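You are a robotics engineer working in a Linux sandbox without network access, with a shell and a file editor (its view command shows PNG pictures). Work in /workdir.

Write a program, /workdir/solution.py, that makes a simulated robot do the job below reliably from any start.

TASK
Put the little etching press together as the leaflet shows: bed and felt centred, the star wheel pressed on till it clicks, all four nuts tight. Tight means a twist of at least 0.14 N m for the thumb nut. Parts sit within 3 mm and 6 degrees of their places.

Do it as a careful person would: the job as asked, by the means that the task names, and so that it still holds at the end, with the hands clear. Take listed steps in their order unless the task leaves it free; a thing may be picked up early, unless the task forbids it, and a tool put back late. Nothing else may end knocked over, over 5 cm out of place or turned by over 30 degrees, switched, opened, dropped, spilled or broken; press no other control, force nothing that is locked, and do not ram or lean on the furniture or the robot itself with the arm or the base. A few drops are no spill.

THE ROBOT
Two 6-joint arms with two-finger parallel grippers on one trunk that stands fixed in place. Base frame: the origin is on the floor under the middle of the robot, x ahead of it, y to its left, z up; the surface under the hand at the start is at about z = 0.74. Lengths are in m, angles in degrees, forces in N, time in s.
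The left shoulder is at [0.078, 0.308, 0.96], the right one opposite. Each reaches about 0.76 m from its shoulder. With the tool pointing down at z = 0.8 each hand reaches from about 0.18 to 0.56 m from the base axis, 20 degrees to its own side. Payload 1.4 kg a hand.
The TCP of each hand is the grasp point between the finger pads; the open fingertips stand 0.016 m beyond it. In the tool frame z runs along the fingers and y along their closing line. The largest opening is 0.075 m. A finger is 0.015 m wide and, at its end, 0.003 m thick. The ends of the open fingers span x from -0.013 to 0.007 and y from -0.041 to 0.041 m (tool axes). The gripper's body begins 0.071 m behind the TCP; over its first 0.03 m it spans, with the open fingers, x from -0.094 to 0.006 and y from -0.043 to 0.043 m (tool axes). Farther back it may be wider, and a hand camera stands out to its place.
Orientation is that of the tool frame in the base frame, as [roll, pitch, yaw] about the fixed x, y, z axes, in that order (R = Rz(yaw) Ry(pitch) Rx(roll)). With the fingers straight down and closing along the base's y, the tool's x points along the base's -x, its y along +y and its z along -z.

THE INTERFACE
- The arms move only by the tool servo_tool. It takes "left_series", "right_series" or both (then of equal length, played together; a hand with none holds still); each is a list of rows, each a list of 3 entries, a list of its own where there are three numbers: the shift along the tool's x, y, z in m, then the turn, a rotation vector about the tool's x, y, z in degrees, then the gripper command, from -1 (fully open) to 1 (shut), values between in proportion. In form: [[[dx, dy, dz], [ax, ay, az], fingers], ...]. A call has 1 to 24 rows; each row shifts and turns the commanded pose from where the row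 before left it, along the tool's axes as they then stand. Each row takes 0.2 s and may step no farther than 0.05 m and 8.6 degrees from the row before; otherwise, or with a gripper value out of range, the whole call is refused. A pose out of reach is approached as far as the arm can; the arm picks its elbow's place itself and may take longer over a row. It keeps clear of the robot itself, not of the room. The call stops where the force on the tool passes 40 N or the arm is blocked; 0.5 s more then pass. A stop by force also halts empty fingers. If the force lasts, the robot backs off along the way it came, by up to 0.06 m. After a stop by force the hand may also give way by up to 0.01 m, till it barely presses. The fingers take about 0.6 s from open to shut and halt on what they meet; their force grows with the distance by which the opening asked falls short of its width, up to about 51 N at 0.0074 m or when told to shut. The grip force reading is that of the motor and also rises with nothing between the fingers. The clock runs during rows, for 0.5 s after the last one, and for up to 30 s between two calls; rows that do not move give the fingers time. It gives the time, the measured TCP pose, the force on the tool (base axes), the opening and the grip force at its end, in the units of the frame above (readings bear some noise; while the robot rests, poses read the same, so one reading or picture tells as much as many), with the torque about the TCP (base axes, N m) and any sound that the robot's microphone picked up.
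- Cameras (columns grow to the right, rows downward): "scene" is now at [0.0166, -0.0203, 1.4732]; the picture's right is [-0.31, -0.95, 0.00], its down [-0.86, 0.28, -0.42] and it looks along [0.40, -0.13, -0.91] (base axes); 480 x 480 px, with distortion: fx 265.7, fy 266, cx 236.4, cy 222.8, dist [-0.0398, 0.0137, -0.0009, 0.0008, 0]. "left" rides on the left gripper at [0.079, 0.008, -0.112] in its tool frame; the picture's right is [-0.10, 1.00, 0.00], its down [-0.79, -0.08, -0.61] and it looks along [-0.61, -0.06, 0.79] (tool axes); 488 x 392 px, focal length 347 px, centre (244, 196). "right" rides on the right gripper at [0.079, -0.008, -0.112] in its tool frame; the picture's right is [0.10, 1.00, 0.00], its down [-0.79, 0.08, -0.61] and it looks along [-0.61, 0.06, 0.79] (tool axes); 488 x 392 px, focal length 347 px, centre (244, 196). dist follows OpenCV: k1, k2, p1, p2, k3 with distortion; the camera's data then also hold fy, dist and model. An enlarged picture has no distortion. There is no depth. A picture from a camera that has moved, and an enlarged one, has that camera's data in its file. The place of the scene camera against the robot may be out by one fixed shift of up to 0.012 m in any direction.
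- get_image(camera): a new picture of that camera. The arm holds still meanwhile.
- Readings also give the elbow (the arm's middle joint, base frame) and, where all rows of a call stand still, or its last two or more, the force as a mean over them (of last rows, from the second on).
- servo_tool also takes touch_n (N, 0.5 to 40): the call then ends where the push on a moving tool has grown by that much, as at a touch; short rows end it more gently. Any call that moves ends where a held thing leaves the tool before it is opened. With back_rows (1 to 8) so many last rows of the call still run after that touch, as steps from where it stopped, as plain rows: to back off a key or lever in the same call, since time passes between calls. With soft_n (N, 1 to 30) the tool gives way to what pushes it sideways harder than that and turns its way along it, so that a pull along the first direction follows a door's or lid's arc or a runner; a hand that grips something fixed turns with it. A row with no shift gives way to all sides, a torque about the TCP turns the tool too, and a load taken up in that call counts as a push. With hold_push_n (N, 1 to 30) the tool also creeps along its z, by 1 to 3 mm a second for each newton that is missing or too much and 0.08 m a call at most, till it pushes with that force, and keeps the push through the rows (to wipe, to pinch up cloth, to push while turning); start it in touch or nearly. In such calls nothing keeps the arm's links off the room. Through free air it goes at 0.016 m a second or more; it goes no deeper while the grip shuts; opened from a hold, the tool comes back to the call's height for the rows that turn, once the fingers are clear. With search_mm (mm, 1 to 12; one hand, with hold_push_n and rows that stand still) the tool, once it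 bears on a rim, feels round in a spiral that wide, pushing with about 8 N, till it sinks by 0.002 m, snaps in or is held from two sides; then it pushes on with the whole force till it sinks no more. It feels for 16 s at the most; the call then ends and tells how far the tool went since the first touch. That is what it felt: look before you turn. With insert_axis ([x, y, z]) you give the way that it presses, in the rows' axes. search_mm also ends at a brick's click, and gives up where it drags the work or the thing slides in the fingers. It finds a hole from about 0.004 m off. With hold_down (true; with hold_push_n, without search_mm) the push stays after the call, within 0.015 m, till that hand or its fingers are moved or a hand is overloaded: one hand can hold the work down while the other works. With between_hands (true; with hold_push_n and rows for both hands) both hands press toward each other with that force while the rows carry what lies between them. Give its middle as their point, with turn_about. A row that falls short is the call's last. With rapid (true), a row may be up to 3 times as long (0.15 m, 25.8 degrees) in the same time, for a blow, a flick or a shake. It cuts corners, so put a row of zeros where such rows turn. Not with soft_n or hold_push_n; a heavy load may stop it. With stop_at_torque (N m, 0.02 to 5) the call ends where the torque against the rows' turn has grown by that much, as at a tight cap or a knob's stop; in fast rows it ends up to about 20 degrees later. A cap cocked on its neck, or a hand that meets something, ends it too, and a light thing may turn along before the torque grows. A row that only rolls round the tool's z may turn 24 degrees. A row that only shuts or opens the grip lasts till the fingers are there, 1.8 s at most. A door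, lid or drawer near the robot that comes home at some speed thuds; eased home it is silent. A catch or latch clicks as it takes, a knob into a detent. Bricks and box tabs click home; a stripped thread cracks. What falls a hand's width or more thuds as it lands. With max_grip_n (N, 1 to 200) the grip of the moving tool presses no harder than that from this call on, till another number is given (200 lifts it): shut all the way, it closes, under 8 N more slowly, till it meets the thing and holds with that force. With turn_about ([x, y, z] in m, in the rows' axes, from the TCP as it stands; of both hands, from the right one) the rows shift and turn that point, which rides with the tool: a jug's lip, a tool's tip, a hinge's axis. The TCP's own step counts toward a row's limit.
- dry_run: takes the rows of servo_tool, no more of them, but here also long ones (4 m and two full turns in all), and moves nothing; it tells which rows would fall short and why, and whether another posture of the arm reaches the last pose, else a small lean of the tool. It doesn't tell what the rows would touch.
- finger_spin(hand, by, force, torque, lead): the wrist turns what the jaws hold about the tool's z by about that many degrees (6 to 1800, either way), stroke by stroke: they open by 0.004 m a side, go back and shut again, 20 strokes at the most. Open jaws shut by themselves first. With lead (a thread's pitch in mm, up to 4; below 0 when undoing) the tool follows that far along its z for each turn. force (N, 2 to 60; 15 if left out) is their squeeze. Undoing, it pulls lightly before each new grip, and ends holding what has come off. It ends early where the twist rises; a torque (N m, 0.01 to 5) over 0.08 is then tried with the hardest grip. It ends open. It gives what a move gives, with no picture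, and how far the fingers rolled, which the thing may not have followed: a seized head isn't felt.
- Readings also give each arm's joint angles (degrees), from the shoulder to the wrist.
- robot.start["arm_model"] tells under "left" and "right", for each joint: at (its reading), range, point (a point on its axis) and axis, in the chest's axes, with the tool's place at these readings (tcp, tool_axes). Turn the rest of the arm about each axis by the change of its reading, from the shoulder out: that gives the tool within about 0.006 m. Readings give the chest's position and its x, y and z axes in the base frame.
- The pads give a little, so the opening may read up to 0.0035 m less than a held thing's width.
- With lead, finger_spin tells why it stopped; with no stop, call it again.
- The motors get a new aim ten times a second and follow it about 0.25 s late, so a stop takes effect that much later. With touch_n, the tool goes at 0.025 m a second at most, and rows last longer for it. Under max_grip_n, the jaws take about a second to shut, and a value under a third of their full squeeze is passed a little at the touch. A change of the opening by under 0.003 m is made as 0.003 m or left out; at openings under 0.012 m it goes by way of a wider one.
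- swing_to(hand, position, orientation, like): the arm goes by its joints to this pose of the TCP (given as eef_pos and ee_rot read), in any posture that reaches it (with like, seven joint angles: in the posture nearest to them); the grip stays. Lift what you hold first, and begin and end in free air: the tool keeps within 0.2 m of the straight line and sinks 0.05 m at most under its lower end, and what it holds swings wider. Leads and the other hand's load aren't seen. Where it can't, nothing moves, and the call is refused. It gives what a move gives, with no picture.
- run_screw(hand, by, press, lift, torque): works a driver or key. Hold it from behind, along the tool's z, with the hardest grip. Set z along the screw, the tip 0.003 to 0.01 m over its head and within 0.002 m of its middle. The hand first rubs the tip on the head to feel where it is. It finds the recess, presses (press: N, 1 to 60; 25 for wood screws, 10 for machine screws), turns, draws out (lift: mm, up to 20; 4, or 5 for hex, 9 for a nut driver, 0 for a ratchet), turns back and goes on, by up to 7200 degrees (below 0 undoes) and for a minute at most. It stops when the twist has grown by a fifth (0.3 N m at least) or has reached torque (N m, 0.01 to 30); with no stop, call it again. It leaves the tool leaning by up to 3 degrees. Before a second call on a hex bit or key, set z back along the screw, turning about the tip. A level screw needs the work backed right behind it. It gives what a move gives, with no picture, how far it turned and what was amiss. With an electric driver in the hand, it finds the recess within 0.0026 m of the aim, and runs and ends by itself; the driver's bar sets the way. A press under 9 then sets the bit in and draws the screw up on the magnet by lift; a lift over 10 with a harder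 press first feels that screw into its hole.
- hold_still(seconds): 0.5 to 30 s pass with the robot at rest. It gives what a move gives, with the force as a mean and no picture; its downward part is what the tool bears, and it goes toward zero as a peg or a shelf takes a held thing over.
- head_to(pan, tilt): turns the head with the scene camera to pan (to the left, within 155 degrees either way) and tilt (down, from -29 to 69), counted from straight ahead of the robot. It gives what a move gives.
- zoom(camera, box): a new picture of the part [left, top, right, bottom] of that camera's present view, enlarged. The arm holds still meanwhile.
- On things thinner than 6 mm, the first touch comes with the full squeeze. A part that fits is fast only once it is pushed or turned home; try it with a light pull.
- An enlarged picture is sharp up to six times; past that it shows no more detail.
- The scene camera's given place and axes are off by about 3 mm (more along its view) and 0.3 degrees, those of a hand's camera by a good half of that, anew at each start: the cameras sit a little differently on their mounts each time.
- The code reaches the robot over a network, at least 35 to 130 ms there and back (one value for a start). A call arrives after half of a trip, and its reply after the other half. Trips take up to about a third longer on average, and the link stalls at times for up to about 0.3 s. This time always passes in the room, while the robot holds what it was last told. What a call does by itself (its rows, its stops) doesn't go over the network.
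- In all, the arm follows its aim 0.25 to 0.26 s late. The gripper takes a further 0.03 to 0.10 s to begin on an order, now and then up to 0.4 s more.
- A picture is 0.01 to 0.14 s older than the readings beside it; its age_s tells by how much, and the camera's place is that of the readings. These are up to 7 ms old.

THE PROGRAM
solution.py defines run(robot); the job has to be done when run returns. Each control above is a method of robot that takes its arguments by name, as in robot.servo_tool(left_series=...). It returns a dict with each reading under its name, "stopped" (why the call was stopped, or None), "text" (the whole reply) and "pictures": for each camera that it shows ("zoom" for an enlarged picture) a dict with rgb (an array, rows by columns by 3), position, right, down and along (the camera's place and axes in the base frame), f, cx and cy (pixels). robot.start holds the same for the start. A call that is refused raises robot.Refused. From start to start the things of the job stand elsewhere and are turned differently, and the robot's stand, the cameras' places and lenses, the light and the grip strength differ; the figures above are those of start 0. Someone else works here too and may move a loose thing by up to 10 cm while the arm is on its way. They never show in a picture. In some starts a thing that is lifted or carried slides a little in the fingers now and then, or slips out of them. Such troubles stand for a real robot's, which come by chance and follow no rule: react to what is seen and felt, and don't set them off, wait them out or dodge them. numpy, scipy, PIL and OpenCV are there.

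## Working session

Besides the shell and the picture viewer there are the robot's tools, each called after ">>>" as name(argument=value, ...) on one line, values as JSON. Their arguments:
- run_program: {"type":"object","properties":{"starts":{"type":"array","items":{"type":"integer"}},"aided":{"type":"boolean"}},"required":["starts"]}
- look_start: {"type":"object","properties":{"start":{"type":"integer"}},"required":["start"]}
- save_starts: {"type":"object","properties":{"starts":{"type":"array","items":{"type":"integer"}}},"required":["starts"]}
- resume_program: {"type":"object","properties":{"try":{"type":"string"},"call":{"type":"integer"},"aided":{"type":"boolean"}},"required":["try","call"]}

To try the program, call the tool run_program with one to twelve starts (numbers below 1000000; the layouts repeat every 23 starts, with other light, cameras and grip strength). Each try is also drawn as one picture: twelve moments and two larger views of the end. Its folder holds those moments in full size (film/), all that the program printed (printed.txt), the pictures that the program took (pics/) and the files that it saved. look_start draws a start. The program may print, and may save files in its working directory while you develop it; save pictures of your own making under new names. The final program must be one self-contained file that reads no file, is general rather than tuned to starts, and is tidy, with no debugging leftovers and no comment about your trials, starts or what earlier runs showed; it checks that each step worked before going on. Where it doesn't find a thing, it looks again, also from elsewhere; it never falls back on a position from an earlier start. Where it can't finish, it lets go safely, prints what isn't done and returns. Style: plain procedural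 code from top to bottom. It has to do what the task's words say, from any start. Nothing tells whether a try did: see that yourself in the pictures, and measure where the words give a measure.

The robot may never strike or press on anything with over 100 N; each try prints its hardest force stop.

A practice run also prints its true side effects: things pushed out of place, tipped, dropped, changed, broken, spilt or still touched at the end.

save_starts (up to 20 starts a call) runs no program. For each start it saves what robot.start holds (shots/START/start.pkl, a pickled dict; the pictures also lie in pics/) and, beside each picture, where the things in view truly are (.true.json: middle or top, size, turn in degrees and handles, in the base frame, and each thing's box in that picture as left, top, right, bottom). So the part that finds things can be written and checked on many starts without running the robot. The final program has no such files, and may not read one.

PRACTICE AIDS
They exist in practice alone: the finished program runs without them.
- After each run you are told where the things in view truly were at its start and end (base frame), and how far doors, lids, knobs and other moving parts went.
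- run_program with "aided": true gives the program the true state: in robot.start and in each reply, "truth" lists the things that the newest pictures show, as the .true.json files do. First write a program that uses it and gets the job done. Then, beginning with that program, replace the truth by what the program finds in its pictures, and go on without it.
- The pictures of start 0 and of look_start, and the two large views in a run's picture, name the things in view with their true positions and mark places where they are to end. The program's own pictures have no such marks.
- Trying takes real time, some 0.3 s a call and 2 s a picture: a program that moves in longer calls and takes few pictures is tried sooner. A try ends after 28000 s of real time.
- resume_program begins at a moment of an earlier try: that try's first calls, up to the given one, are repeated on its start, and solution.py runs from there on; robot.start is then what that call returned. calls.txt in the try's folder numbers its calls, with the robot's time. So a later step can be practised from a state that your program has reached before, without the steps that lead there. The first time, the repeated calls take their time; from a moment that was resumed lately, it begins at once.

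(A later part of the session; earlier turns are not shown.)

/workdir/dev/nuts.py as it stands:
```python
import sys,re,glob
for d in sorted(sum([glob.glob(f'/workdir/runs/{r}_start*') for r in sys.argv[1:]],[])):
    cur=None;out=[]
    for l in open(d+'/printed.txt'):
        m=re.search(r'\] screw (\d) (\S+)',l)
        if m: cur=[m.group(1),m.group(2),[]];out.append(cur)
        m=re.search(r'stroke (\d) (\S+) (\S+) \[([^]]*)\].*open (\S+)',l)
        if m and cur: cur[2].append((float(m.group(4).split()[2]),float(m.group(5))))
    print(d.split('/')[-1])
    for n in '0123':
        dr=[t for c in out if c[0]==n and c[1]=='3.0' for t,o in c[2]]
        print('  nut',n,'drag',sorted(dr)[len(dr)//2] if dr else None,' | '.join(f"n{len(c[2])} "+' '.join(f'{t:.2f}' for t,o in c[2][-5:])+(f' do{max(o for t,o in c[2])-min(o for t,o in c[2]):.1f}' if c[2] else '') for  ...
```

```bash
cd /workdir; for s in 52 55 58 61 48 40; do echo "== $s"; grep -E "centre \[|release|push (bed|felt)|TROUBLE|EXCEPTION|follow_base|seek_base True" runs/046_start$s/printed.txt | grep -E "centre|'bed'|'felt'|push|TROUBLE|EXCEPTION|_base" | cut -c1-170; done
```

```text
== 52
[26 t60] follow_base () [544. -62. 744.   0.   0.  95.]
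[84 t205] follow_base () [ 451.  -52.  744.   -0.    0. -105.]
[205 t419] follow_base () [ 454.  -52.  744.   -0.   -0. -105.]
[208 t422] follow_base () [ 452.  -53.  744.   -0.   -0. -105.]
[209 t422] follow_base () [ 455.  -51.  744.   -0.   -0. -105.]
[213 t433] follow_base () [ 454.  -52.  744.   -0.   -0. -104.]
[220 t444] follow_base () [ 452.  -51.  744.   -0.   -0. -104.]
[274 t515] follow_base () [ 458.  -54.  744.   -0.    0. -105.]
[275 t515] follow_base () [ 457.  -51.  744.   -0.    0. -105.]
[292 t551] follow_base () [ 459.  -51.  744.   -0.    0. -105.]
[301 t565] follow_base () [ 455.  -53.  744.   -0.    0. -105.]
[304 t569] follow_base () [ 454.  -53.  744.   -0.    0. -105.]
[307 t572] follow_base () [ 454.  -53.  744.   -0.    0. -105.]
[312 t578] follow_base () [ 454.  -53.  744.   -0.    0. -106.]
[313 t578] follow_base () [ 455.  -54.  744.   -0.   -0. -106.]
[334 t628] follow_base () [ 453.  -53.  744.   -0.    0. -105.]
[348 t646] follow_base () [ 452.  -50.  744.   -0.    0. -105.]
[349 t646] follow_base () [ 453.  -54.  744.   -0.    0. -106.]
[354 t653] follow_base () [ 452.  -52.  744.   -0.    0. -105.]
[355 t653] follow_base () [ 453.  -53.  744.   -0.    0. -106.]
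[431 t798] follow_base () [ 453.  -53.  744.   -0.    0. -106.]
[434 t801] follow_base () [ 452.  -54.  744.   -0.    0. -106.]
[441 t814] follow_base () [ 452.  -55.  744.   -0.    0. -106.]
[447 t826] follow_base () [ 452.  -55.  744.   -0.    0. -106.]
[450 t831] follow_base () [ 452.  -54.  744.   -0.    0. -106.]
[456 t838] release 0 [('bed', array([-1.1, -0.2,  0. , -0. , -0. , -0.3]))] 
[473 t873] follow_base () [ 452.  -53.  744.   -0.    0. -106.]
[477 t877] follow_base () [ 451.  -54.  744.   -0.    0. -106.]
[482 t888] follow_base () [ 451.  -54.  744.   -0.    0. -106.]
[487 t894] follow_base () [ 452.  -53.  744.   -0.    0. -106.]
[488 t894] release 0 [('felt', array([-1.2,  0.1,  0. , -0. ,  0. ,  0. ]))] 
[496 t920] centre [[1.3, 0.9, 0.0], [2.4, 0.5, 0.0]]
[510 t944] TROUBLE the top slipped out of the right hand ['insert', 'travel', 'servo', 'lose_load']
[514 t949] follow_base () [ 450.  -52.  744.   -0.    0. -104.]
[514 t949] follow_base () [ 450.  -52.  744.   -0.    0. -104.]
[514 t949] seek_base True [ 450.  -52.  744.   -0.    0. -104.] 
[529 t981] follow_base () [ 452.  -54.  744.   -0.    0. -106.]
[531 t984] follow_base () [ 450.  -54.  744.   -0.    0. -106.]
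[539 t1000] follow_base () [ 449.  -53.  744.   -0.    0. -106.]
[540 t1000] follow_base () [ 451.  -54.  744.   -0.    0. -106.]
[543 t1006] follow_base () [ 449.  -53.  744.   -0.    0. -106.]
[544 t1006] follow_base () [ 451.  -54.  744.   -0.    0. -106.]
[546 t1009] follow_base () [ 449.  -53.  744.   -0.    0. -106.]
[547 t1009] follow_base () [ 451.  -54.  744.   -0.    0. -106.]
[551 t1015] follow_base () [ 450.  -53.  744.   -0.    0. -106.]
[569 t1055] follow_base () [ 452.  -53.  744.   -0.    0. -105.]
[584 t1074] follow_base () [ 451.  -53.  744.   -0.    0. -105.]
[601 t1108] follow_base () [ 451.  -53.  744.   -0.    0. -106.]
[601 t1108] follow_base () [ 451.  -53.  744.   -0.    0. -106.]
[604 t1112] follow_base () [ 451.  -54.  744.   -0.    0. -106.]
[643 t1176] follow_base () [ 450.  -57.  744.   -0.    0. -106.]
[644 t1176] follow_base () [ 451.  -54.  744.   -0.    0. -106.]
[647 t1181] follow_base () [ 450.  -55.  744.   -0.    0. -106.]
[686 t1262] follow_base () [ 450.  -55.  744.   -0.    0. -105.]
[699 t1277] follow_base () [ 450.  -52.  744.   -0.    0. -105.]
[700 t1277] follow_base () [ 451.  -54.  744.   -0.    0. -106.]
[717 t1314] follow_base () [ 450.  -53.  744.   -0.    0. -106.]
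[720 t1318] follow_base () [ 451.  -55.  744.   -0.    0. -106.]
[733 t1336] follow_base () [ 452.  -53.  744.   -0.    0. -105.]
[751 t1374] follow_base () [ 452.  -55.  744.   -0.    0. -106.]
[801 t1449] follow_base () [ 452.  -54.  744.   -0.    0. -106.]
[815 t1474] TROUBLE the nut slipped out of the left hand ['insert', 'travel', 'servo', 'lose_load']
[948 t1732] follow_base () [ 450.  -54.  744.   -0.    0. -106.]
[1129 t2176] follow_base () [ 452.  -56.  744.   -0.    0. -106.]
[1131 t2185] centre [[1.1, 0.6, 0.0], [2.4, 0.3, 0.0]]
[1135 t2194] follow_base () [ 450.  -55.  744.   -0.    0. -106.]
[1138 t2198] follow_base () [ 450.  -52.  744.   -0.    0. -105.]
[1139 t2201] push bed left 1.7 open 14.4 [ 0.8  0.5 -5.1  0.3 -0.2  0. ] [-3.4 -1.9 -1.2]
[1145 t2207] push bed left 1.4 open 15.5 [-0.8 -0.9 -1.5 -0.3 -0.2 -0.2] [-0.64 -0.41 -0.78]
[1151 t2214] push bed left 0.5 open 14.4 [ 1.5  2.2 -0.5  0.2 -0.5 -0. ] [-0.39  0.15 -0.69]
[1155 t2223] follow_base () [ 451.  -55.  744.   -0.    0. -106.]
[1160 t2241] centre [[-0.6, 1.6, 0.0], [0.8, 1.1, 0.0]]
[1222 t2359] follow_base () [ 450.  -53.  744.   -0.    0. -105.]
[1334 t2564] follow_base () [ 450.  -55.  744.   -0.    0. -106.]
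[1339 t2582] centre [[0.2, 1.0, 0.0], [1.8, 0.4, 0.0]]
[1347 t2597] push bed left 0.8 open 14.4 [ 1.4 -0.8 -4.4  0.4 -0.5 -0.2] [-2.3 -1.1  1.2]
[1353 t2603] push bed left 0.5 open 14.4 [-0.7  0.2 -0.5 -0.  -0.2 -0.3] [ 0.76  0.32 -0.21]
[1360 t2620] follow_base () [ 453.  -56.  744.   -0.    0. -106.]
[1362 t2630] centre [[-0.1, 1.4, 0.0], [1.7, 1.0, 0.0]]
[1389 t2683] follow_base () [ 452.  -52.  744.   -0.    0. -105.]
[1436 t2765] TROUBLE the fingers have caught on a nut ['f', 'screw', 'screw', 'turn_nut']
[1449 t2795] TROUBLE the fingers do not get round a nut ['f', 'screw', 'screw', 'reach_nut']
[1593 t3048] TROUBLE the fingers do not get round a nut ['f', 'screw', 'screw', 'reach_nut']
[1600 t3070] follow_base () [ 451.  -56.  744.   -0.    0. -106.]
[1660 t3164] centre [[0.3, 0.7, 0.0], [1.9, 0.4, 0.0]]
== 55
[17 t26] follow_base () [555.  21. 744.   0.   0.  87.]
[107 t252] follow_base () [465.  91. 744.  -0.   0.  15.]
[108 t252] follow_base () [462.  82. 744.   0.   0.  16.]
[234 t462] follow_base () [465.  80. 744.   0.   0.  16.]
[235 t462] follow_base () [465.  81. 744.   0.   0.  16.]
[257 t498] follow_base () [466.  82. 744.   0.   0.  16.]
[283 t544] follow_base () [462.  82. 744.   0.   0.  15.]
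[285 t547] follow_base () [461.  84. 744.   0.   0.  15.]
[319 t603] follow_base () [462.  79. 744.   0.   0.  15.]
[418 t770] follow_base () [467.  80. 744.   0.   0.  14.]
[420 t773] follow_base () [465.  81. 744.   0.   0.  14.]
[421 t773] follow_base () [463.  77. 744.   0.   0.  15.]
[423 t778] follow_base () [463.  81. 744.   0.   0.  15.]
[424 t778] follow_base () [463.  78. 744.   0.   0.  15.]
[427 t786] follow_base () [463.  80. 744.   0.   0.  15.]
[444 t812] follow_base () [463.  77. 744.   0.   0.  14.]
[445 t812] follow_base () [461.  77. 744.   0.   0.  15.]
[445 t812] release 0 [('bed', array([ 1.6, -1.9,  0. ,  0. ,  0. , -0.1]))] 
[463 t852] follow_base () [463.  77. 744.   0.   0.  14.]
[465 t856] follow_base () [461.  78. 744.   0.   0.  15.]
[466 t856] follow_base () [461.  77. 744.   0.   0.  15.]
[490 t891] release 0 [('felt', array([-1.2, -1.6,  0. ,  0. , -0. ,  0.3]))] 
[498 t917] centre [[-1.9, 1.5, 0.0], [-0.1, 2.1, 0.0]]
[502 t927] follow_base () [462.  78. 744.   0.   0.  14.]
[506 t934] push felt left 1.8 open 14.0 [-0.4  0.5 -3.9 -0.5  0.  -0. ] [0.3 0.1 2.1]
[512 t941] push felt left 0.7 open 15.6 [-3.  -1.1 -0.8  0.1  0.  -0.1] [-0.18 -0.16  0.18]
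[521 t966] centre [[-1.9, 1.7, 0.0], [-2.1, 1.5, 0.0]]
[537 t997] follow_base () [459.  79. 744.   0.   0.  15.]
[545 t1008] follow_base () [460.  78. 744.   0.   0.  15.]
[576 t1062] follow_base () [461.  77. 744.   0.   0.  15.]
[592 t1089] follow_base () [461.  77. 744.   0.   0.  14.]
[652 t1188] TROUBLE the block does not sit right ['advance', 'advance', 'g', 'release']
[732 t1309] follow_base () [459.  77. 744.   0.   0.  15.]
[744 t1322] follow_base () [459.  77. 744.   0.   0.  15.]
[761 t1355] follow_base () [458.  76. 744.   0.   0.  15.]
[1043 t1742] TROUBLE no headway with the nut ['attempt', 'attempt', 'f', 'mount']
[1276 t2064] TROUBLE no headway with the nut ['attempt', 'attempt', 'f', 'mount']
[1511 t2394] TROUBLE no headway with the nut ['attempt', 'attempt', 'f', 'mount']
[1745 t2724] TROUBLE no headway with the nut ['attempt', 'attempt', 'f', 'mount']
[1983 t3069] TROUBLE no headway with the nut ['attempt', 'attempt', 'f', 'mount']
[2202 t3389] follow_base () [461.  76. 744.   0.   0.  15.]
[2491 t4060] centre [[-3.9, 2.1, 0.0], [-3.8, 2.0, 0.0]]
[2495 t4072] follow_base () [463.  75. 744.   0.   0.  15.]
[2499 t4079] push bed left 3.9 open 13.8 [-1.2  0.9 -5.3  0.1  0.4  0.2] [-0.8  1.2  1. ]
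[2505 t4086] push bed left -0.8 open 14.8 [ 3.9  2.5 -0.5 -0.2  0.2 -0.1] [ 0.2  -0.16 -0.42]
[2509 t4098] follow_base () [460.  76. 744.   0.   0.  15.]
[2514 t4114] centre [[-4.0, 1.9, 0.0], [-3.9, 1.9, 0.0]]
[2522 t4131] push bed left 4.0 open 14.8 [-0.4 -0.7 -5.4  0.2 -0.1 -0. ] [0.6 0.8 1.5]
[2528 t4138] push bed left 3.5 open 14.6 [ 1.9 -0.4  1.2 -0.4 -0.4  0.2] [ 1.08 -1.08 -0.43]
[2534 t4145] push bed left 3.0 open 14.8 [ 2.2  0.7 -1.   0.2 -0.4 -0.1] [ 1.11 -1.1  -0.09]
[2549 t4178] centre [[-2.6, 2.0, 0.0], [-3.0, 2.0, 0.0]]
[2557 t4195] push bed left 2.9 open 12.8 [ 0.1 -0.4 -5.7  0.   0.   0.1] [-1.7  0.6  1. ]
[2563 t4202] push bed left 2.6 open 15.0 [ 0.   1.4  0.6  0.1 -0.  -0. ] [-0.31  0.27 -0.24]
[2569 t4208] push bed left 2.5 open 14.0 [ 0.6  1.3 -0.1 -0.1 -0.1 -0.1] [ 1.17 -1.25 -0.35]
[2731 t4502] centre [[-1.9, 2.0, 0.0], [-2.7, 2.0, 0.0]]
[2739 t4520] push bed left 2.4 open 14.0 [-0.  -0.3 -3.6 -0.2 -0.  -0.2] [ 1.4 -1.5  1.4]
[2745 t4526] push bed left 2.1 open 15.0 [ 0.4  0.8  0.2  0.  -0.1 -0.1] [ 0.48 -0.5  -0.71]
[2751 t4533] push bed left 1.8 open 14.8 [ 0.9 -0.1  0.2 -0.4 -0.3  0.2] [ 1.13 -0.83 -0.63]
[2766 t4567] centre [[-1.0, 2.0, 0.0], [-2.1, 2.1, 0.0]]
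[2774 t4584] push bed left 1.7 open 15.0 [ 0.5 -0.8 -4.6 -0.3 -0.2  0.1] [-1.6  2.9  0.4]
[2780 t4590] push bed left 1.5 open 15.6 [ 0.   1.8  0.5 -0.1  0.2 -0.2] [0.02 0.09 0.01]
[2786 t4597] push bed left 1.3 open 16.6 [ 0.7  1.1 -0.1 -0.  -0.  -0.4] [-0.25  0.27 -0.13]
[2801 t4630] centre [[-0.6, 2.0, 0.0], [-1.8, 2.1, 0.0]]
[2809 t4647] push bed left 1.5 open 13.6 [ 0.1 -1.3 -5.1 -0.3 -0.1  0.1] [-1.5  2.3  0.7]
[2815 t4653] push bed left 1.2 open 14.6 [ 0.4  0.4  0.4 -0.1  0.3 -0.2] [-0.03  0.34 -0.86]
[2821 t4660] push bed left 1.4 open 15.2 [ 0.4  0.   0.5 -0.   0.  -0.3] [ 0.49  0.06 -0.68]
[3050 t5020] centre [[-0.3, 2.0, 0.0], [-1.8, 2.2, 0.0]]
== 58
[146 t311] follow_base () [ 370.  -97.  744.   -0.   -0. -164.]
[149 t315] follow_base () [ 369.  -94.  744.   -0.   -0. -164.]
[151 t318] follow_base () [ 368.  -97.  744.   -0.   -0. -164.]
[152 t318] follow_base () [ 369.  -94.  744.   -0.   -0. -164.]
[197 t400] follow_base () [ 369.  -95.  744.   -0.   -0. -164.]
[199 t403] follow_base () [ 370.  -95.  744.   -0.   -0. -164.]
[214 t420] follow_base () [ 366.  -94.  744.   -0.   -0. -164.]
[214 t420] follow_base () [ 366.  -94.  744.   -0.   -0. -164.]
[230 t449] follow_base () [ 367.  -93.  744.   -0.   -0. -164.]
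[233 t452] follow_base () [ 366.  -95.  745.   -0.   -0. -164.]
[249 t477] follow_base () [ 364.  -96.  744.   -0.   -0. -165.]
[250 t477] follow_base () [ 364.  -97.  744.   -0.   -0. -164.]
[268 t523] follow_base () [ 365.  -93.  744.   -0.   -0. -165.]
[270 t526] follow_base () [ 366.  -94.  744.   -0.   -0. -165.]
[271 t526] follow_base () [ 364.  -96.  745.   -0.   -0. -164.]
[273 t530] follow_base () [ 363.  -94.  744.   -0.   -0. -165.]
[274 t530] follow_base () [ 363.  -96.  744.   -0.   -0. -165.]
[284 t545] follow_base () [ 362.  -94.  744.   -0.   -0. -165.]
[289 t558] follow_base () [ 364.  -97.  744.   -0.   -0. -164.]
[295 t567] TROUBLE the left hand cannot hold the press down ['attempt', 'f', 'g', 'hold_down']
[326 t627] follow_base () [ 362.  -95.  744.   -0.   -0. -165.]
[364 t694] follow_base () [ 363.  -96.  744.   -0.   -0. -165.]
[365 t700] release 0 [('bed', array([-1.6, -0.3, -0. ,  0. ,  0. ,  0.1]))] 
[381 t727] follow_base () [ 362.  -95.  744.   -0.   -0. -165.]
[398 t752] release 0 [('felt', array([-0.1, -0.1, -0. ,  0. , -0. , -0.1]))] 
[404 t771] centre [[2.1, 0.4, 0.0], [2.2, 0.1, 0.0]]
[418 t796] follow_base () [ 363.  -93.  744.    0.   -0. -165.]
[453 t853] follow_base () [ 365.  -94.  744.   -0.   -0. -165.]
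[456 t857] follow_base () [ 362.  -94.  744.   -0.   -0. -165.]
[458 t860] follow_base () [ 364.  -96.  744.   -0.   -0. -165.]
[459 t860] follow_base () [ 362.  -94.  744.   -0.   -0. -165.]
[465 t871] follow_base () [ 365.  -95.  744.   -0.   -0. -165.]
[466 t871] follow_base () [ 362.  -94.  744.   -0.   -0. -165.]
[469 t876] follow_base () [ 365.  -95.  744.   -0.   -0. -165.]
[504 t941] follow_base () [ 363.  -95.  744.   -0.   -0. -165.]
[514 t957] follow_base () [ 363.  -95.  744.   -0.   -0. -165.]
[519 t962] follow_base () [ 364.  -95.  744.   -0.   -0. -165.]
[520 t962] follow_base () [ 363.  -95.  744.   -0.   -0. -165.]
[534 t991] follow_base () [ 365.  -94.  744.   -0.   -0. -165.]
[536 t994] follow_base () [ 363.  -96.  744.   -0.   -0. -165.]
[536 t994] follow_base () [ 363.  -96.  744.   -0.   -0. -165.]
[573 t1055] follow_base () [ 364.  -95.  744.   -0.   -0. -165.]
[644 t1180] follow_base () [ 362.  -96.  744.   -0.   -0. -165.]
[655 t1196] follow_base () [ 363.  -95.  744.   -0.   -0. -165.]
[1024 t2094] centre [[3.1, -0.4, 0.0], [3.2, -0.5, 0.0]]
[1028 t2103] follow_base () [ 364.  -93.  744.   -0.   -0. -164.]
[1032 t2109] push bed left 3.2 open 14.1 [-1.1 -0.3 -4.9 -0.2  0.1 -0.1] [-0.6  1.1  2.2]
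[1038 t2116] push bed left 1.4 open 14.4 [ 0.8  0.2 -0.8  0.1  0.5 -0.2] [ 0.    0.27 -0.23]
[1044 t2122] push bed left 1.2 open 15.4 [-0.1 -0.3 -2.3 -0.3  0.5 -0.1] [ 0.09 -0.11 -0.28]
[1057 t2150] centre [[1.0, -0.5, 0.0], [1.9, -0.6, 0.0]]
[1065 t2165] push bed left 1.5 open 14.4 [-0.2  0.5 -4.  -0.1  0.3 -0. ] [-1.3 -0.5  0.4]
[1071 t2171] push bed left 0.9 open 14.7 [ 1.1  1.  -0.9 -0.  -0.1 -0.4] [ 0.01  0.8  -0.84]
[1077 t2178] push bed left 0.9 open 13.8 [ 0.   1.4 -0.7  0.   0.4 -0.3] [-0.46  0.04 -0.45]
[1090 t2206] centre [[0.4, -0.6, 0.0], [1.6, -0.7, 0.0]]
[1098 t2220] push bed left 1.0 open 15.7 [-0.4 -1.1 -4.7 -0.2 -0.2 -0.1] [-0.9  1.3  0.8]
[1104 t2226] push bed left 0.8 open 14.7 [-1.  -0.4 -0.9 -0.   0.3  0.1] [ 0.3   0.22 -0.87]
[1138 t2282] follow_base () [ 364.  -97.  744.   -0.   -0. -165.]
[1162 t2324] follow_base () [ 361.  -95.  744.   -0.   -0. -165.]
[1183 t2378] centre [[0.3, -0.6, 0.0], [1.6, -0.6, 0.0]]
[1191 t2394] push bed left 1.0 open 14.7 [ 0.9  0.2 -4.5  0.1 -0.4 -0.1] [-1.5  0.2  1. ]
[1197 t2400] push bed left 0.8 open 14.7 [ 1.4  1.9  1.3 -0.1 -0.1  0.1] [ 0.27  0.43 -0.61]
[1203 t2406] push bed left 0.7 open 14.7 [-0.6  0.9 -1.  -0.2  0.2  0.4] [ 0.75  0.7  -0.73]
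[1210 t2428] centre [[0.2, -0.7, 0.0], [1.6, -0.9, 0.0]]
[1214 t2437] follow_base () [ 363.  -92.  744.   -0.   -0. -164.]
[1217 t2442] follow_base () [ 363.  -95.  744.   -0.   -0. -164.]
[1218 t2445] push bed left 1.0 open 14.7 [-1.2 -0.6 -3.9 -0.   0.   0. ] [-0.3  0.5  1.1]
[1224 t2451] push bed left 1.0 open 13.8 [ 0.6  1.5 -0.7  0.3  0.4  0.1] [ 1.03  0.74 -0.4 ]
[1230 t2458] push bed left 1.0 open 14.7 [ 0.8  1.8 -0.  -0.1  0.1  0.1] [ 0.53  0.65 -0.58]
[1243 t2487] centre [[-0.0, -0.6, 0.0], [1.4, -0.7, 0.0]]
[1251 t2502] push bed left 0.7 open 13.1 [ 1.2  0.4 -4.2  0.  -0.5  0.1] [-3.6 -1.   0.8]
[1257 t2507] push bed left 0.5 open 16.0 [-1.4  1.1 -1.5 -0.2  0.1  0.1] [-0.49 -0.01 -0.12]
[1359 t2650] follow_base () [ 363.  -97.  745.   -0.   -0. -165.]
[1375 t2684] centre [[-0.0, -0.6, 0.0], [1.4, -0.6, 0.0]]
== 61
[16 t27] follow_base () [ 578.    8.  744.   -0.    0. -168.]
[18 t32] follow_base () [ 583.   -1.  744.   -0.    0. -169.]
[25 t55] follow_base () [ 587.   -2.  744.   -0.    0. -172.]
[229 t469] follow_base () [468.  40. 744.   0.  -0. -75.]
[231 t472] follow_base () [468.  41. 744.   0.  -0. -74.]
[234 t475] follow_base () [466.  39. 744.   0.  -0. -74.]
[267 t525] follow_base () [466.  41. 744.  -0.  -0. -75.]
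[274 t536] follow_base () [468.  41. 744.  -0.  -0. -75.]
[277 t538] follow_base () [467.  40. 744.  -0.  -0. -75.]
[278 t538] follow_base () [468.  42. 744.  -0.  -0. -75.]
[282 t543] follow_base () [468.  40. 744.  -0.   0. -75.]
[301 t581] follow_base () [468.  42. 744.   0.   0. -75.]
[304 t589] follow_base () [467.  42. 744.  -0.  -0. -75.]
[345 t655] follow_base () [465.  45. 744.  -0.  -0. -76.]
[348 t658] follow_base () [466.  40. 744.  -0.   0. -75.]
[350 t662] follow_base () [464.  45. 744.  -0.  -0. -76.]
[351 t662] follow_base () [467.  40. 744.  -0.  -0. -75.]
[354 t670] follow_base () [465.  45. 744.  -0.  -0. -76.]
[355 t670] follow_base () [466.  40. 744.  -0.  -0. -75.]
[358 t674] follow_base () [464.  47. 744.  -0.  -0. -75.]
[360 t681] follow_base () [463.  45. 744.  -0.   0. -76.]
[364 t690] follow_base () [466.  40. 744.  -0.   0. -75.]
[366 t694] follow_base () [465.  44. 744.  -0.   0. -76.]
[367 t694] follow_base () [466.  40. 744.  -0.   0. -75.]
[371 t703] follow_base () [465.  44. 744.  -0.   0. -76.]
[372 t703] follow_base () [466.  39. 744.  -0.   0. -75.]
[375 t709] follow_base () [467.  43. 744.  -0.   0. -76.]
[378 t712] follow_base () [466.  40. 744.  -0.   0. -75.]
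[380 t716] follow_base () [466.  44. 744.  -0.   0. -76.]
[381 t716] follow_base () [466.  40. 744.  -0.   0. -75.]
[385 t724] follow_base () [466.  42. 744.  -0.   0. -76.]
[386 t724] follow_base () [466.  39. 744.  -0.   0. -75.]
[389 t730] follow_base () [464.  45. 744.  -0.   0. -75.]
[392 t733] follow_base () [466.  40. 744.  -0.   0. -75.]
[394 t737] follow_base () [465.  44. 744.  -0.   0. -76.]
[395 t737] follow_base () [466.  39. 744.  -0.   0. -75.]
[400 t747] follow_base () [466.  42. 744.  -0.   0. -76.]
[401 t747] follow_base () [466.  39. 744.  -0.   0. -75.]
[404 t752] follow_base () [464.  44. 744.  -0.   0. -75.]
[407 t755] follow_base () [466.  40. 744.  -0.   0. -75.]
[409 t759] follow_base () [465.  44. 744.  -0.   0. -76.]
[410 t759] follow_base () [466.  39. 744.  -0.   0. -75.]
[414 t767] follow_base () [466.  42. 744.  -0.   0. -76.]
[415 t767] follow_base () [466.  39. 744.  -0.   0. -75.]
[418 t771] follow_base () [464.  44. 744.  -0.   0. -75.]
[421 t774] follow_base () [466.  40. 744.  -0.   0. -75.]
[423 t778] follow_base () [465.  43. 744.  -0.   0. -76.]
[424 t778] follow_base () [466.  39. 744.  -0.   0. -75.]
[429 t788] follow_base () [466.  42. 744.  -0.  -0. -76.]
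[430 t788] follow_base () [466.  39. 744.  -0.  -0. -75.]
[433 t793] follow_base () [465.  44. 744.  -0.  -0. -76.]
[436 t795] follow_base () [466.  40. 744.  -0.  -0. -75.]
[438 t799] follow_base () [466.  43. 744.  -0.  -0. -76.]
[439 t799] follow_base () [466.  39. 744.  -0.  -0. -75.]
[443 t808] follow_base () [465.  42. 744.  -0.  -0. -76.]
[444 t808] follow_base () [466.  39. 744.  -0.  -0. -75.]
[447 t820] follow_base () [466.  41. 744.  -0.  -0. -76.]
[448 t820] follow_base () [466.  39. 744.  -0.  -0. -75.]
[454 t828] follow_base () [466.  39. 744.  -0.  -0. -75.]
[473 t867] follow_base () [466.  40. 744.  -0.  -0. -75.]
[477 t873] follow_base () [466.  43. 744.  -0.   0. -75.]
[478 t873] follow_base () [466.  40. 744.  -0.   0. -75.]
[531 t972] follow_base () [466.  40. 744.  -0.   0. -75.]
[554 t1005] follow_base () [466.  39. 744.  -0.   0. -75.]
[555 t1005] release 0 [('bed', array([ 0.7,  2. ,  0. , -0. , -0. ,  0.2]))] 
[574 t1048] follow_base () [467.  40. 744.  -0.   0. -75.]
[577 t1052] follow_base () [465.  40. 744.  -0.   0. -75.]
[586 t1068] follow_base () [465.  40. 744.  -0.   0. -75.]
[601 t1086] release 0 [('felt', array([ 0.4, -0.4,  0. , -0. , -0. ,  0.2]))] 
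[609 t1112] centre [[1.8, -0.9, 0.0], [1.4, 0.5, 0.0]]
[672 t1216] follow_base () [464.  39. 744.  -0.   0. -75.]
[677 t1221] follow_base () [464.  37. 744.  -0.   0. -75.]
[678 t1221] follow_base () [465.  39. 744.  -0.   0. -75.]
[743 t1322] follow_base () [465.  39. 744.  -0.   0. -76.]
[744 t1322] follow_base () [465.  39. 744.  -0.   0. -75.]
[752 t1348] follow_base () [464.  37. 744.  -0.   0. -75.]
[766 t1363] follow_base () [466.  38. 744.  -0.   0. -75.]
[796 t1405] follow_base () [466.  38. 744.  -0.   0. -76.]
[797 t1405] follow_base () [465.  39. 744.  -0.   0. -75.]
[878 t1531] TROUBLE the nut has turned too far in the fingers ['mount', 'advance', 'advance', 'insert']
[879 t1538] TROUBLE the nut slipped out of the left hand ['put_down', 'travel', 'servo', 'lose_load']
[917 t1598] TROUBLE the nut slipped out of the left hand ['slide', 'slide', 'servo', 'lose_load']
[924 t1609] follow_base () [466.  39. 744.  -0.   0. -75.]
[924 t1609] seek_base True [466.  39. 744.  -0.   0. -75.] 
[943 t1643] follow_base () [464.  40. 744.  -0.   0. -76.]
[1013 t1769] follow_base () [469.  40. 744.  -0.   0. -75.]
[1015 t1772] follow_base () [466.  39. 744.  -0.   0. -75.]
[1023 t1780] follow_base () [468.  40. 744.  -0.   0. -75.]
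[1084 t1888] follow_base () [466.  37. 744.  -0.   0. -76.]
[1091 t1907] follow_base () [466.  37. 744.  -0.   0. -76.]
[1092 t1907] follow_base () [467.  40. 744.  -0.   0. -75.]
[1431 t2692] follow_base () [468.  41. 744.  -0.   0. -76.]
[1433 t2704] centre [[1.9, -0.9, 0.0], [1.5, 0.8, 0.0]]
[1437 t2714] follow_base () [467.  38. 744.  -0.   0. -76.]
[1440 t2719] follow_base () [465.  38. 744.  -0.   0. -75.]
[1441 t2722] push bed left 1.8 open 14.0 [ 0.8 -0.2 -3.6  0.1 -0.1  0.1] [-4.2 -2.3  0.5]
[1447 t2728] push bed left 1.2 open 14.0 [-2.9  0.7 -1.7 -0.   0.5 -0.2] [0.28 0.05 0.82]
[1453 t2735] push bed left 0.4 open 16.0 [-2.3  0.5  0.2 -0.  -0.1 -0.2] [-0.45 -0.25  0.07]
[1462 t2763] centre [[-0.5, -1.3, 0.0], [-0.9, 0.5, 0.0]]
[1627 t3088] centre [[0.5, -1.2, 0.0], [0.5, 0.6, 0.0]]
[1742 t3287] TROUBLE the fingers do not get round a nut ['f', 'screw', 'screw', 'reach_nut']
[1816 t3435] centre [[0.3, -1.2, 0.0], [0.4, 0.7, 0.0]]
== 48
[61 t169] follow_base () [555.  14. 744.  -0.   0.  54.]
[325 t758] follow_base () [444.  69. 744.  -0.   0.   0.]
[351 t803] follow_base () [445.  72. 744.  -0.   0.   1.]
[371 t830] follow_base () [443.  71. 744.  -0.   0.   0.]
[424 t920] follow_base () [444.  74. 744.  -0.   0.   1.]
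[443 t943] TROUBLE no way to take the wheel ['advance', 'advance', 'fetch', 'get_at']
[482 t1059] TROUBLE no way to take the wheel ['advance', 'advance', 'fetch', 'get_at']
[518 t1106] follow_base () [443.  73. 744.  -0.   0.   1.]
[540 t1141] follow_base () [443.  73. 744.  -0.   0.   0.]
[559 t1173] follow_base () [440.  72. 744.  -0.   0.   0.]
[560 t1173] follow_base () [444.  72. 744.  -0.   0.   1.]
[565 t1182] follow_base () [443.  73. 744.  -0.   0.  -0.]
[566 t1182] follow_base () [444.  72. 744.  -0.   0.   1.]
[620 t1286] follow_base () [444.  72. 744.  -0.   0.  -0.]
[622 t1289] follow_base () [444.  74. 744.  -0.   0.  -0.]
[622 t1289] follow_base () [444.  74. 744.  -0.   0.  -0.]
[623 t1289] follow_base () [444.  72. 744.  -0.   0.   1.]
[625 t1294] follow_base () [444.  72. 744.  -0.   0.  -0.]
[630 t1304] follow_base () [444.  73. 744.  -0.   0.   1.]
[633 t1309] follow_base () [443.  72. 744.  -0.   0.   1.]
[644 t1323] follow_base () [443.  71. 744.  -0.   0.   0.]
[648 t1333] follow_base () [441.  71. 744.  -0.   0.   0.]
[650 t1344] release 0 [('bed', array([ 1.5, -2.1, -0. , -0. ,  0. ,  0.1]))] cpu3
[666 t1376] follow_base () [442.  72. 744.  -0.   0.   0.]
[679 t1396] follow_base () [443.  71. 744.  -0.   0.   0.]
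[687 t1406] follow_base () [444.  71. 744.  -0.   0.   0.]
[688 t1406] release 0 [('felt', array([ 1. , -1.8, -0. ,  0. ,  0. , -0.2]))] 
[697 t1434] centre [[-1.2, 1.6, 0.0], [-2.3, 1.6, 0.0]]
[713 t1464] follow_base () [442.  73. 744.  -0.   0.   0.]
[715 t1468] follow_base () [442.  73. 744.  -0.   0.   0.]
[716 t1468] follow_base () [443.  72. 744.  -0.   0.   0.]
[718 t1473] follow_base () [442.  73. 744.  -0.   0.   0.]
[719 t1473] follow_base () [443.  72. 744.  -0.   0.   0.]
[723 t1484] follow_base () [443.  72. 744.  -0.   0.  -0.]
[735 t1497] follow_base () [443.  73. 744.  -0.   0.   0.]
[736 t1497] follow_base () [444.  72. 744.  -0.   0.   0.]
[754 t1539] follow_base () [445.  71. 744.  -0.   0.   0.]
[756 t1543] follow_base () [444.  71. 744.  -0.   0.  -0.]
[759 t1547] follow_base () [445.  72. 744.  -0.   0.   0.]
[787 t1594] follow_base () [443.  71. 744.  -0.   0.   0.]
[819 t1642] follow_base () [443.  71. 744.  -0.   0.   0.]
[820 t1642] follow_base () [444.  72. 744.  -0.   0.   0.]
[827 t1654] follow_base () [442.  72. 744.  -0.   0.   0.]
[890 t1752] follow_base () [442.  69. 744.  -0.   0.   1.]
[923 t1809] follow_base () [442.  73. 744.  -0.  -0.   1.]
[940 t1831] follow_base () [443.  73. 744.  -0.  -0.   1.]
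[955 t1858] follow_base () [443.  75. 744.  -0.  -0.   1.]
[958 t1861] follow_base () [444.  72. 744.  -0.  -0.   1.]
[1303 t2639] centre [[-1.5, 2.4, 0.0], [-2.1, 3.1, 0.0]]
[1311 t2657] push bed left 2.1 open 14.0 [-0.3  0.6 -3.9  0.2  0.2  0.2] [-2.6  2.6  0.2]
[1317 t2663] push bed left 1.4 open 14.0 [-1.2  1.4 -1.1  0.4  0.5  0. ] [-0.09  0.07 -0.7 ]
[1323 t2670] push bed left 1.1 open 15.2 [-0.3  1.8 -2.4  0.4  0.1 -0. ] [-0.47  0.15 -0.09]
[1338 t2703] centre [[-0.9, 2.3, 0.0], [-1.6, 3.2, 0.0]]
[1462 t2936] follow_base () [445.  73. 744.  -0.   0.   1.]
[1499 t3009] follow_base () [445.  73. 744.  -0.   0.   1.]
[1528 t3067] centre [[-1.0, 2.0, 0.0], [-1.9, 2.9, 0.0]]
[1536 t3085] push bed left 1.9 open 14.4 [-2.1  0.3 -5.8  0.3  0.3  0.1] [-0.4 -0.7  0.7]
[1542 t3091] push bed left 1.0 open 15.2 [ 2.1 -0.4  0.2  0.1  0.1 -0.3] [ 1.13 -1.29 -0.39]
[1548 t3099] push bed left 0.1 open 16.4 [ 2.6  0.   2.4 -0.1  0.2 -0.4] [ 1.51 -1.48 -0.5 ]
[1557 t3124] centre [[1.1, 2.1, 0.0], [0.1, 3.0, 0.0]]
[1597 t3194] follow_base () [446.  73. 744.  -0.   0.   1.]
[1724 t3384] centre [[0.9, 2.0, 0.0], [-0.7, 2.9, 0.0]]
== 40
[159 t332] follow_base () [404. -33. 744.   0.   0.  -1.]
[187 t392] follow_base () [405. -34. 744.   0.   0.  -0.]
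[190 t395] follow_base () [403. -34. 744.   0.   0.  -1.]
[192 t399] follow_base () [405. -34. 744.   0.   0.  -0.]
[239 t477] follow_base () [405. -33. 744.   0.   0.  -0.]
[282 t549] follow_base () [404. -33. 744.   0.   0.  -0.]
[392 t745] follow_base () [407. -34. 744.   0.   0.  -1.]
[394 t749] follow_base () [406. -33. 744.   0.   0.  -1.]
[404 t766] follow_base () [403. -32. 744.   0.   0.  -0.]
[413 t776] release 0 [('bed', array([-0. , -0.2,  0. ,  0. , -0. , -0.1]))] 
[440 t827] follow_base () [401. -33. 744.   0.   0.  -1.]
[448 t838] follow_base () [401. -33. 744.   0.   0.  -1.]
[449 t838] release 0 [('felt', array([-2.7, -2. ,  0. ,  0. ,  0. ,  0.1]))] 
[457 t864] centre [[-0.4, 0.4, 0.0], [2.0, 2.1, 0.0]]
[465 t883] push felt left 2.4 open 13.8 [-0.6  0.2 -4.8 -0.2 -0.  -0. ] [0.5 0.7 1.2]
[471 t890] push felt left 0.8 open 14.6 [-2.6  1.1 -0.2  0.   0.4  0. ] [-0.07 -0.16 -0.26]
[477 t897] push felt left -1.3 open 14.6 [-2.5  0.2  0.6 -0.3  0.2 -0.2] [-1.79 -1.13 -0.84]
[484 t920] centre [[-0.3, 1.0, 0.0], [-1.4, 2.4, 0.0]]
[537 t1011] follow_base () [402. -33. 744.   0.   0.  -1.]
[615 t1131] follow_base () [402. -33. 744.   0.   0.  -0.]
[618 t1134] follow_base () [402. -33. 744.   0.   0.  -0.]
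[638 t1166] follow_base () [403. -33. 744.   0.   0.  -0.]
[641 t1169] follow_base () [403. -34. 744.   0.   0.  -0.]
[663 t1209] follow_base () [402. -35. 744.   0.   0.  -1.]
[731 t1322] follow_base () [402. -34. 744.   0.   0.  -0.]
[733 t1326] follow_base () [402. -35. 744.   0.   0.  -0.]
[738 t1335] follow_base () [404. -34. 744.   0.   0.  -0.]
[742 t1340] follow_base () [405. -34. 744.   0.   0.  -0.]
[762 t1372] follow_base () [405. -33. 744.   0.   0.  -0.]
[782 t1406] follow_base () [403. -35. 744.   0.   0.  -1.]
[795 t1425] follow_base () [402. -33. 744.   0.   0.  -1.]
[987 t1805] follow_base () [402. -33. 744.   0.   0.  -0.]
[1195 t2343] centre [[-0.9, 0.8, 0.0], [-2.2, 2.2, 0.0]]
[1203 t2362] push bed left 2.2 open 14.0 [-0.7 -0.1 -4.6  0.2  0.4 -0. ] [0.4 0.2 0.8]
[1209 t2368] push bed left 2.1 open 16.4 [-0.7  1.6  1.8  0.1  0.4  0. ] [-0.05 -0.23 -0.11]
[1215 t2375] push bed left 2.3 open 14.6 [-1.2  0.8 -0.8  0.1  0.1 -0.1] [-0.64  0.67 -0.2 ]
[1230 t2411] centre [[-1.0, 0.4, 0.0], [-2.6, 2.2, 0.0]]
[1238 t2429] push bed left 2.6 open 15.6 [-0.   0.5 -3.7  0.   0.4  0.1] [-1.4  3.6  0. ]
[1244 t2436] push bed left 2.0 open 16.4 [ 1.2 -0.5  0.7 -0.2 -0.1 -0.2] [-0.09  0.29  0.2 ]
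[1250 t2442] push bed left 2.5 open 16.4 [ 0.1  0.8  0.2  0.   0.1 -0. ] [-0.63  0.75 -0.49]
[1265 t2479] centre [[-0.1, 0.6, 0.0], [-2.1, 2.4, 0.0]]
[1273 t2497] push bed left 2.1 open 13.8 [ 0.3  0.5 -5.6  0.1  0.  -0. ] [-0.7  0.6  1.2]
[1279 t2504] push bed left 2.1 open 15.6 [-2.1  3.6 -0.5  0.4  0.3 -0.2] [-1.06  1.5   0.43]
[1285 t2510] push bed left 1.9 open 15.6 [ 0.3 -0.2  0.5 -0.1  0.2 -0.2] [-0.52  0.66 -0.62]
[1426 t2790] centre [[0.4, 0.6, 0.0], [-1.6, 2.4, 0.0]]
[1593 t3055] centre [[-0.0, 1.0, 0.0], [-1.7, 2.5, 0.0]]
```

```bash
cd /workdir; cat dev/lay.py; python3 dev/lay.py 042; python3 dev/lay.py 044; python3 dev/lay.py 046; python3 dev/nuts.py 046
```

```text
import sys,re,glob
for d in sorted(sum([glob.glob(f'/workdir/runs/{r}_start*') for r in sys.argv[1:]],[])):
    last={};out=[];drop='';lean=''
    for l in open(d+'/printed.txt'):
        m=re.search(r'measure True (bed|felt) miss \[([^]]*)\] in hand (\[?)',l)
        if m and m.group(3): last[m.group(1)]=' '.join(m.group(2).split()[:3])
        m=re.search(r'lower True drop (\S+)',l)
        if m: drop=m.group(1)
        m=re.search(r'grip (bed|felt).*hold \[\s*(\S+).*lean (\d+)',l)
        if m: lean=m.group(2)+'/'+m.group(3)
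        m=re.search(r"release 0 \[\('(bed|felt)', array\(\[([^]]*)\]",l)
        if m: out.append(f"{m.group(1)} g{lean} d{drop} ({last.get(m.group(1))})->({' '.join(m.group(2).replace(',',' ').split()[:2])})")
        m=re.search(r'centre (\[.*)',l)
        if m: c=eval(m.group(1));out.append(f'C{c[0][:2]}{c[1][:2]}');break
    if out: print(d.split('/')[-1],' '.join(out))
042_start44 bed g93./20 d2.0 (0.7 -0.1 -2.1)->(-0.7 -1.1) felt g-59./39 d4.0 (-1.3 2.8 -4.6)->(-0.5 -0.4) C[-4.8, 0.8][-3.4, -0.3]
042_start60 bed g64./40 d0.0 (0.2 0.9 0.1)->(-0.6 1.7) felt g-59./40 d4.0 (0.7 0.3 -3.8)->(0.8 0.3) C[-5.5, -2.0][-6.4, -0.5]
042_start66 bed g93./18 d2.0 (-0.5 0.6 -1.6)->(-1.3 -0.2) felt g-59./40 d4.0 (-1.5 -0.5 -2.8)->(-1.8 -0.4) C[0.4, 0.7][3.0, 1.4]
042_start72 bed g-65./40 d0.0 (0.6 -0.2 -0.)->(0.7 -0.3) felt g59./40 d4.0 (-0.2 0.4 -2.7)->(-2. 0.8) C[2.4, 0.4][4.6, -0.9]
042_start85 bed g95./24 d2.0 (0.4 0.1 -0.5)->(0.4 1.3) felt g-59./36 d4.0 (0.6 -0.2 -3.8)->(1. 1.1) C[-4.2, -0.9][-5.5, -0.2]
042_start88 bed g-65./39 d0.0 (-0.2 0.4 0.2)->(-0.7 1.) felt g59./40 d4.0 (-0.5 0.1 -2.8)->(-0.5 0.1) C[2.2, -0.5][4.8, -0.2]
044_start28 bed g55./0 d2.0 (-0.4 -0.6 -4.6)->(1.3 0.3) felt g-60./10 d4.0 (0.9 -0.5 -3.5)->(1.2 0.3) C[-1.3, 0.5][-2.1, 0.3]
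044_start29 bed g-65./40 d0.0 (-1.1 -0.1 0.2)->(-1. -2.2) felt g-59./40 d4.0 (-0.4 -0.1 -3.)->(-2.1 -1.9) C[0.4, 2.0][2.2, 1.1]
044_start31 bed g65./42 d0.0 (0.9 0.5 0.1)->(1.6 0.3) felt g-59./40 d4.0 (0.6 -0.1 -1.9)->(1.6 -0.1) C[-1.8, -0.9][-4.2, -0.3]
046_start40 bed g80./20 d2.0 (-0.4 -0.5 -1.5)->(-0. -0.2) felt g-60./11 d4.0 (-0.7 -0.6 -4.)->(-2.7 -2.) C[-0.4, 0.4][2.0, 2.1]
046_start48 bed g-65./40 d0.0 (0.9 -0.8 0.3)->(1.5 -2.1) felt g59./40 d4.0 (0.3 -0.1 -5.6)->(1. -1.8) C[-1.2, 1.6][-2.3, 1.6]
046_start52 bed g64./50 d2.0 (-1. 0.4 -2.7)->(-1.1 -0.2) felt g-59./40 d4.0 (-0.9 0.3 -4.2)->(-1.2 0.1) C[1.3, 0.9][2.4, 0.5]
046_start55 bed g-65./40 d0.0 (0.6 -0.7 0.4)->(1.6 -1.9) felt g-59./44 d4.0 (-1.4 0. -4.6)->(-1.2 -1.6) C[-1.9, 1.5][-0.1, 2.1]
046_start58 bed g55./0 d2.0 (0.2 -0.5 -3.4)->(-1.6 -0.3) felt g-57./1 d4.0 (-0.3 -0.2 -2.1)->(-0.1 -0.1) C[2.1, 0.4][2.2, 0.1]
046_start61 bed g-60./21 d0.0 (0.3 0.7 -0.4)->(0.7 2.) felt g68./21 d4.0 (0.4 -0.1 -5.8)->(0.4 -0.4) C[1.8, -0.9][1.4, 0.5]
046_start40
  nut 0 drag 0.06 n5 0.20 0.15 0.22 0.38 0.32 do0.5 | n4 0.23 0.16 0.22 0.40 do0.5
  nut 1 drag 0.05 n2 0.08 0.30 do0.2 | n2 0.12 0.35 do0.2
  nut 2 drag 0.05 n4 0.22 0.17 0.24 0.37 do0.3 | n2 0.19 0.35 do0.0
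  nut 3 drag 0.05 n2 0.28 0.27 do0.3 | n1 0.33 do0.0
046_start48
  nut 0 drag 0.07 n4 0.18 0.12 0.28 0.41 do0.4 | n3 0.25 0.14 0.34 do0.4
  nut 1 drag 0.07 n2 0.20 0.30 do0.4 | n3 0.20 0.18 0.34 do0.4
  nut 2 drag 0.06 n1 0.28 do0.0 | n1 0.29 do0.0
  nut 3 drag 0.05 n4 0.25 0.16 0.26 0.32 do0.8 | n1 0.30 do0.0
046_start52
  nut 0 drag 0.06 n2 0.10 0.29 do0.0 | n0  | n2 0.11 0.31 do0.0
  nut 1 drag 0.05 n6 0.00 0.10 0.16 0.34 0.30 do0.3 | n4 0.25 0.17 0.23 0.42 do0.3
  nut 2 drag 0.06 n2 0.33 0.48 do0.0 | n1 0.32 do0.0
  nut 3 drag 0.07 n3 0.23 0.42 0.32 do0.3 | n1 0.35 do0.0
046_start55
  nut 0 drag 0.06 n3 0.22 0.32 0.36 do0.0 | n3 0.18 0.26 0.46 do0.4
  nut 1 drag 0.07 n1 0.28 do0.0 | n1 0.55 do0.0
  nut 2 drag 0.05 n6 0.31 0.19 0.15 0.25 0.38 do0.4 | n1 0.37 do0.0
  nut 3 drag 0.06 n4 0.21 0.25 0.37 0.34 do0.4 | n3 0.17 0.26 0.37 do0.4
046_start58
  nut 0 drag 0.05 n3 0.09 0.21 0.33 do0.3 | n3 0.12 0.21 0.32 do0.0
  nut 1 drag 0.05 n6 0.19 0.24 0.26 0.29 0.30 do0.3 | n1 0.34 do0.0
  nut 2 drag 0.05 n2 0.34 0.32 do0.6 | n1 0.32 do0.0
  nut 3 drag 0.05 n3 0.06 0.29 0.32 do0.0 | n3 0.12 0.18 0.38 do0.3
046_start61
  nut 0 drag 0.08 n7 0.05 0.08 0.22 0.47 0.34 do0.6 | n0  | n2 0.20 0.37 do0.3
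  nut 1 drag 0.06 n2 0.15 0.28 do0.0 | n2 0.24 0.40 do0.3
  nut 2 drag 0.07 n2 0.41 0.28 do0.3 | n3 0.22 0.27 0.44 do0.6
  nut 3 drag 0.07 n6 0.16 0.25 0.25 0.36 0.36 do0.6 | n3 0.21 0.19 0.32 do0.6
```

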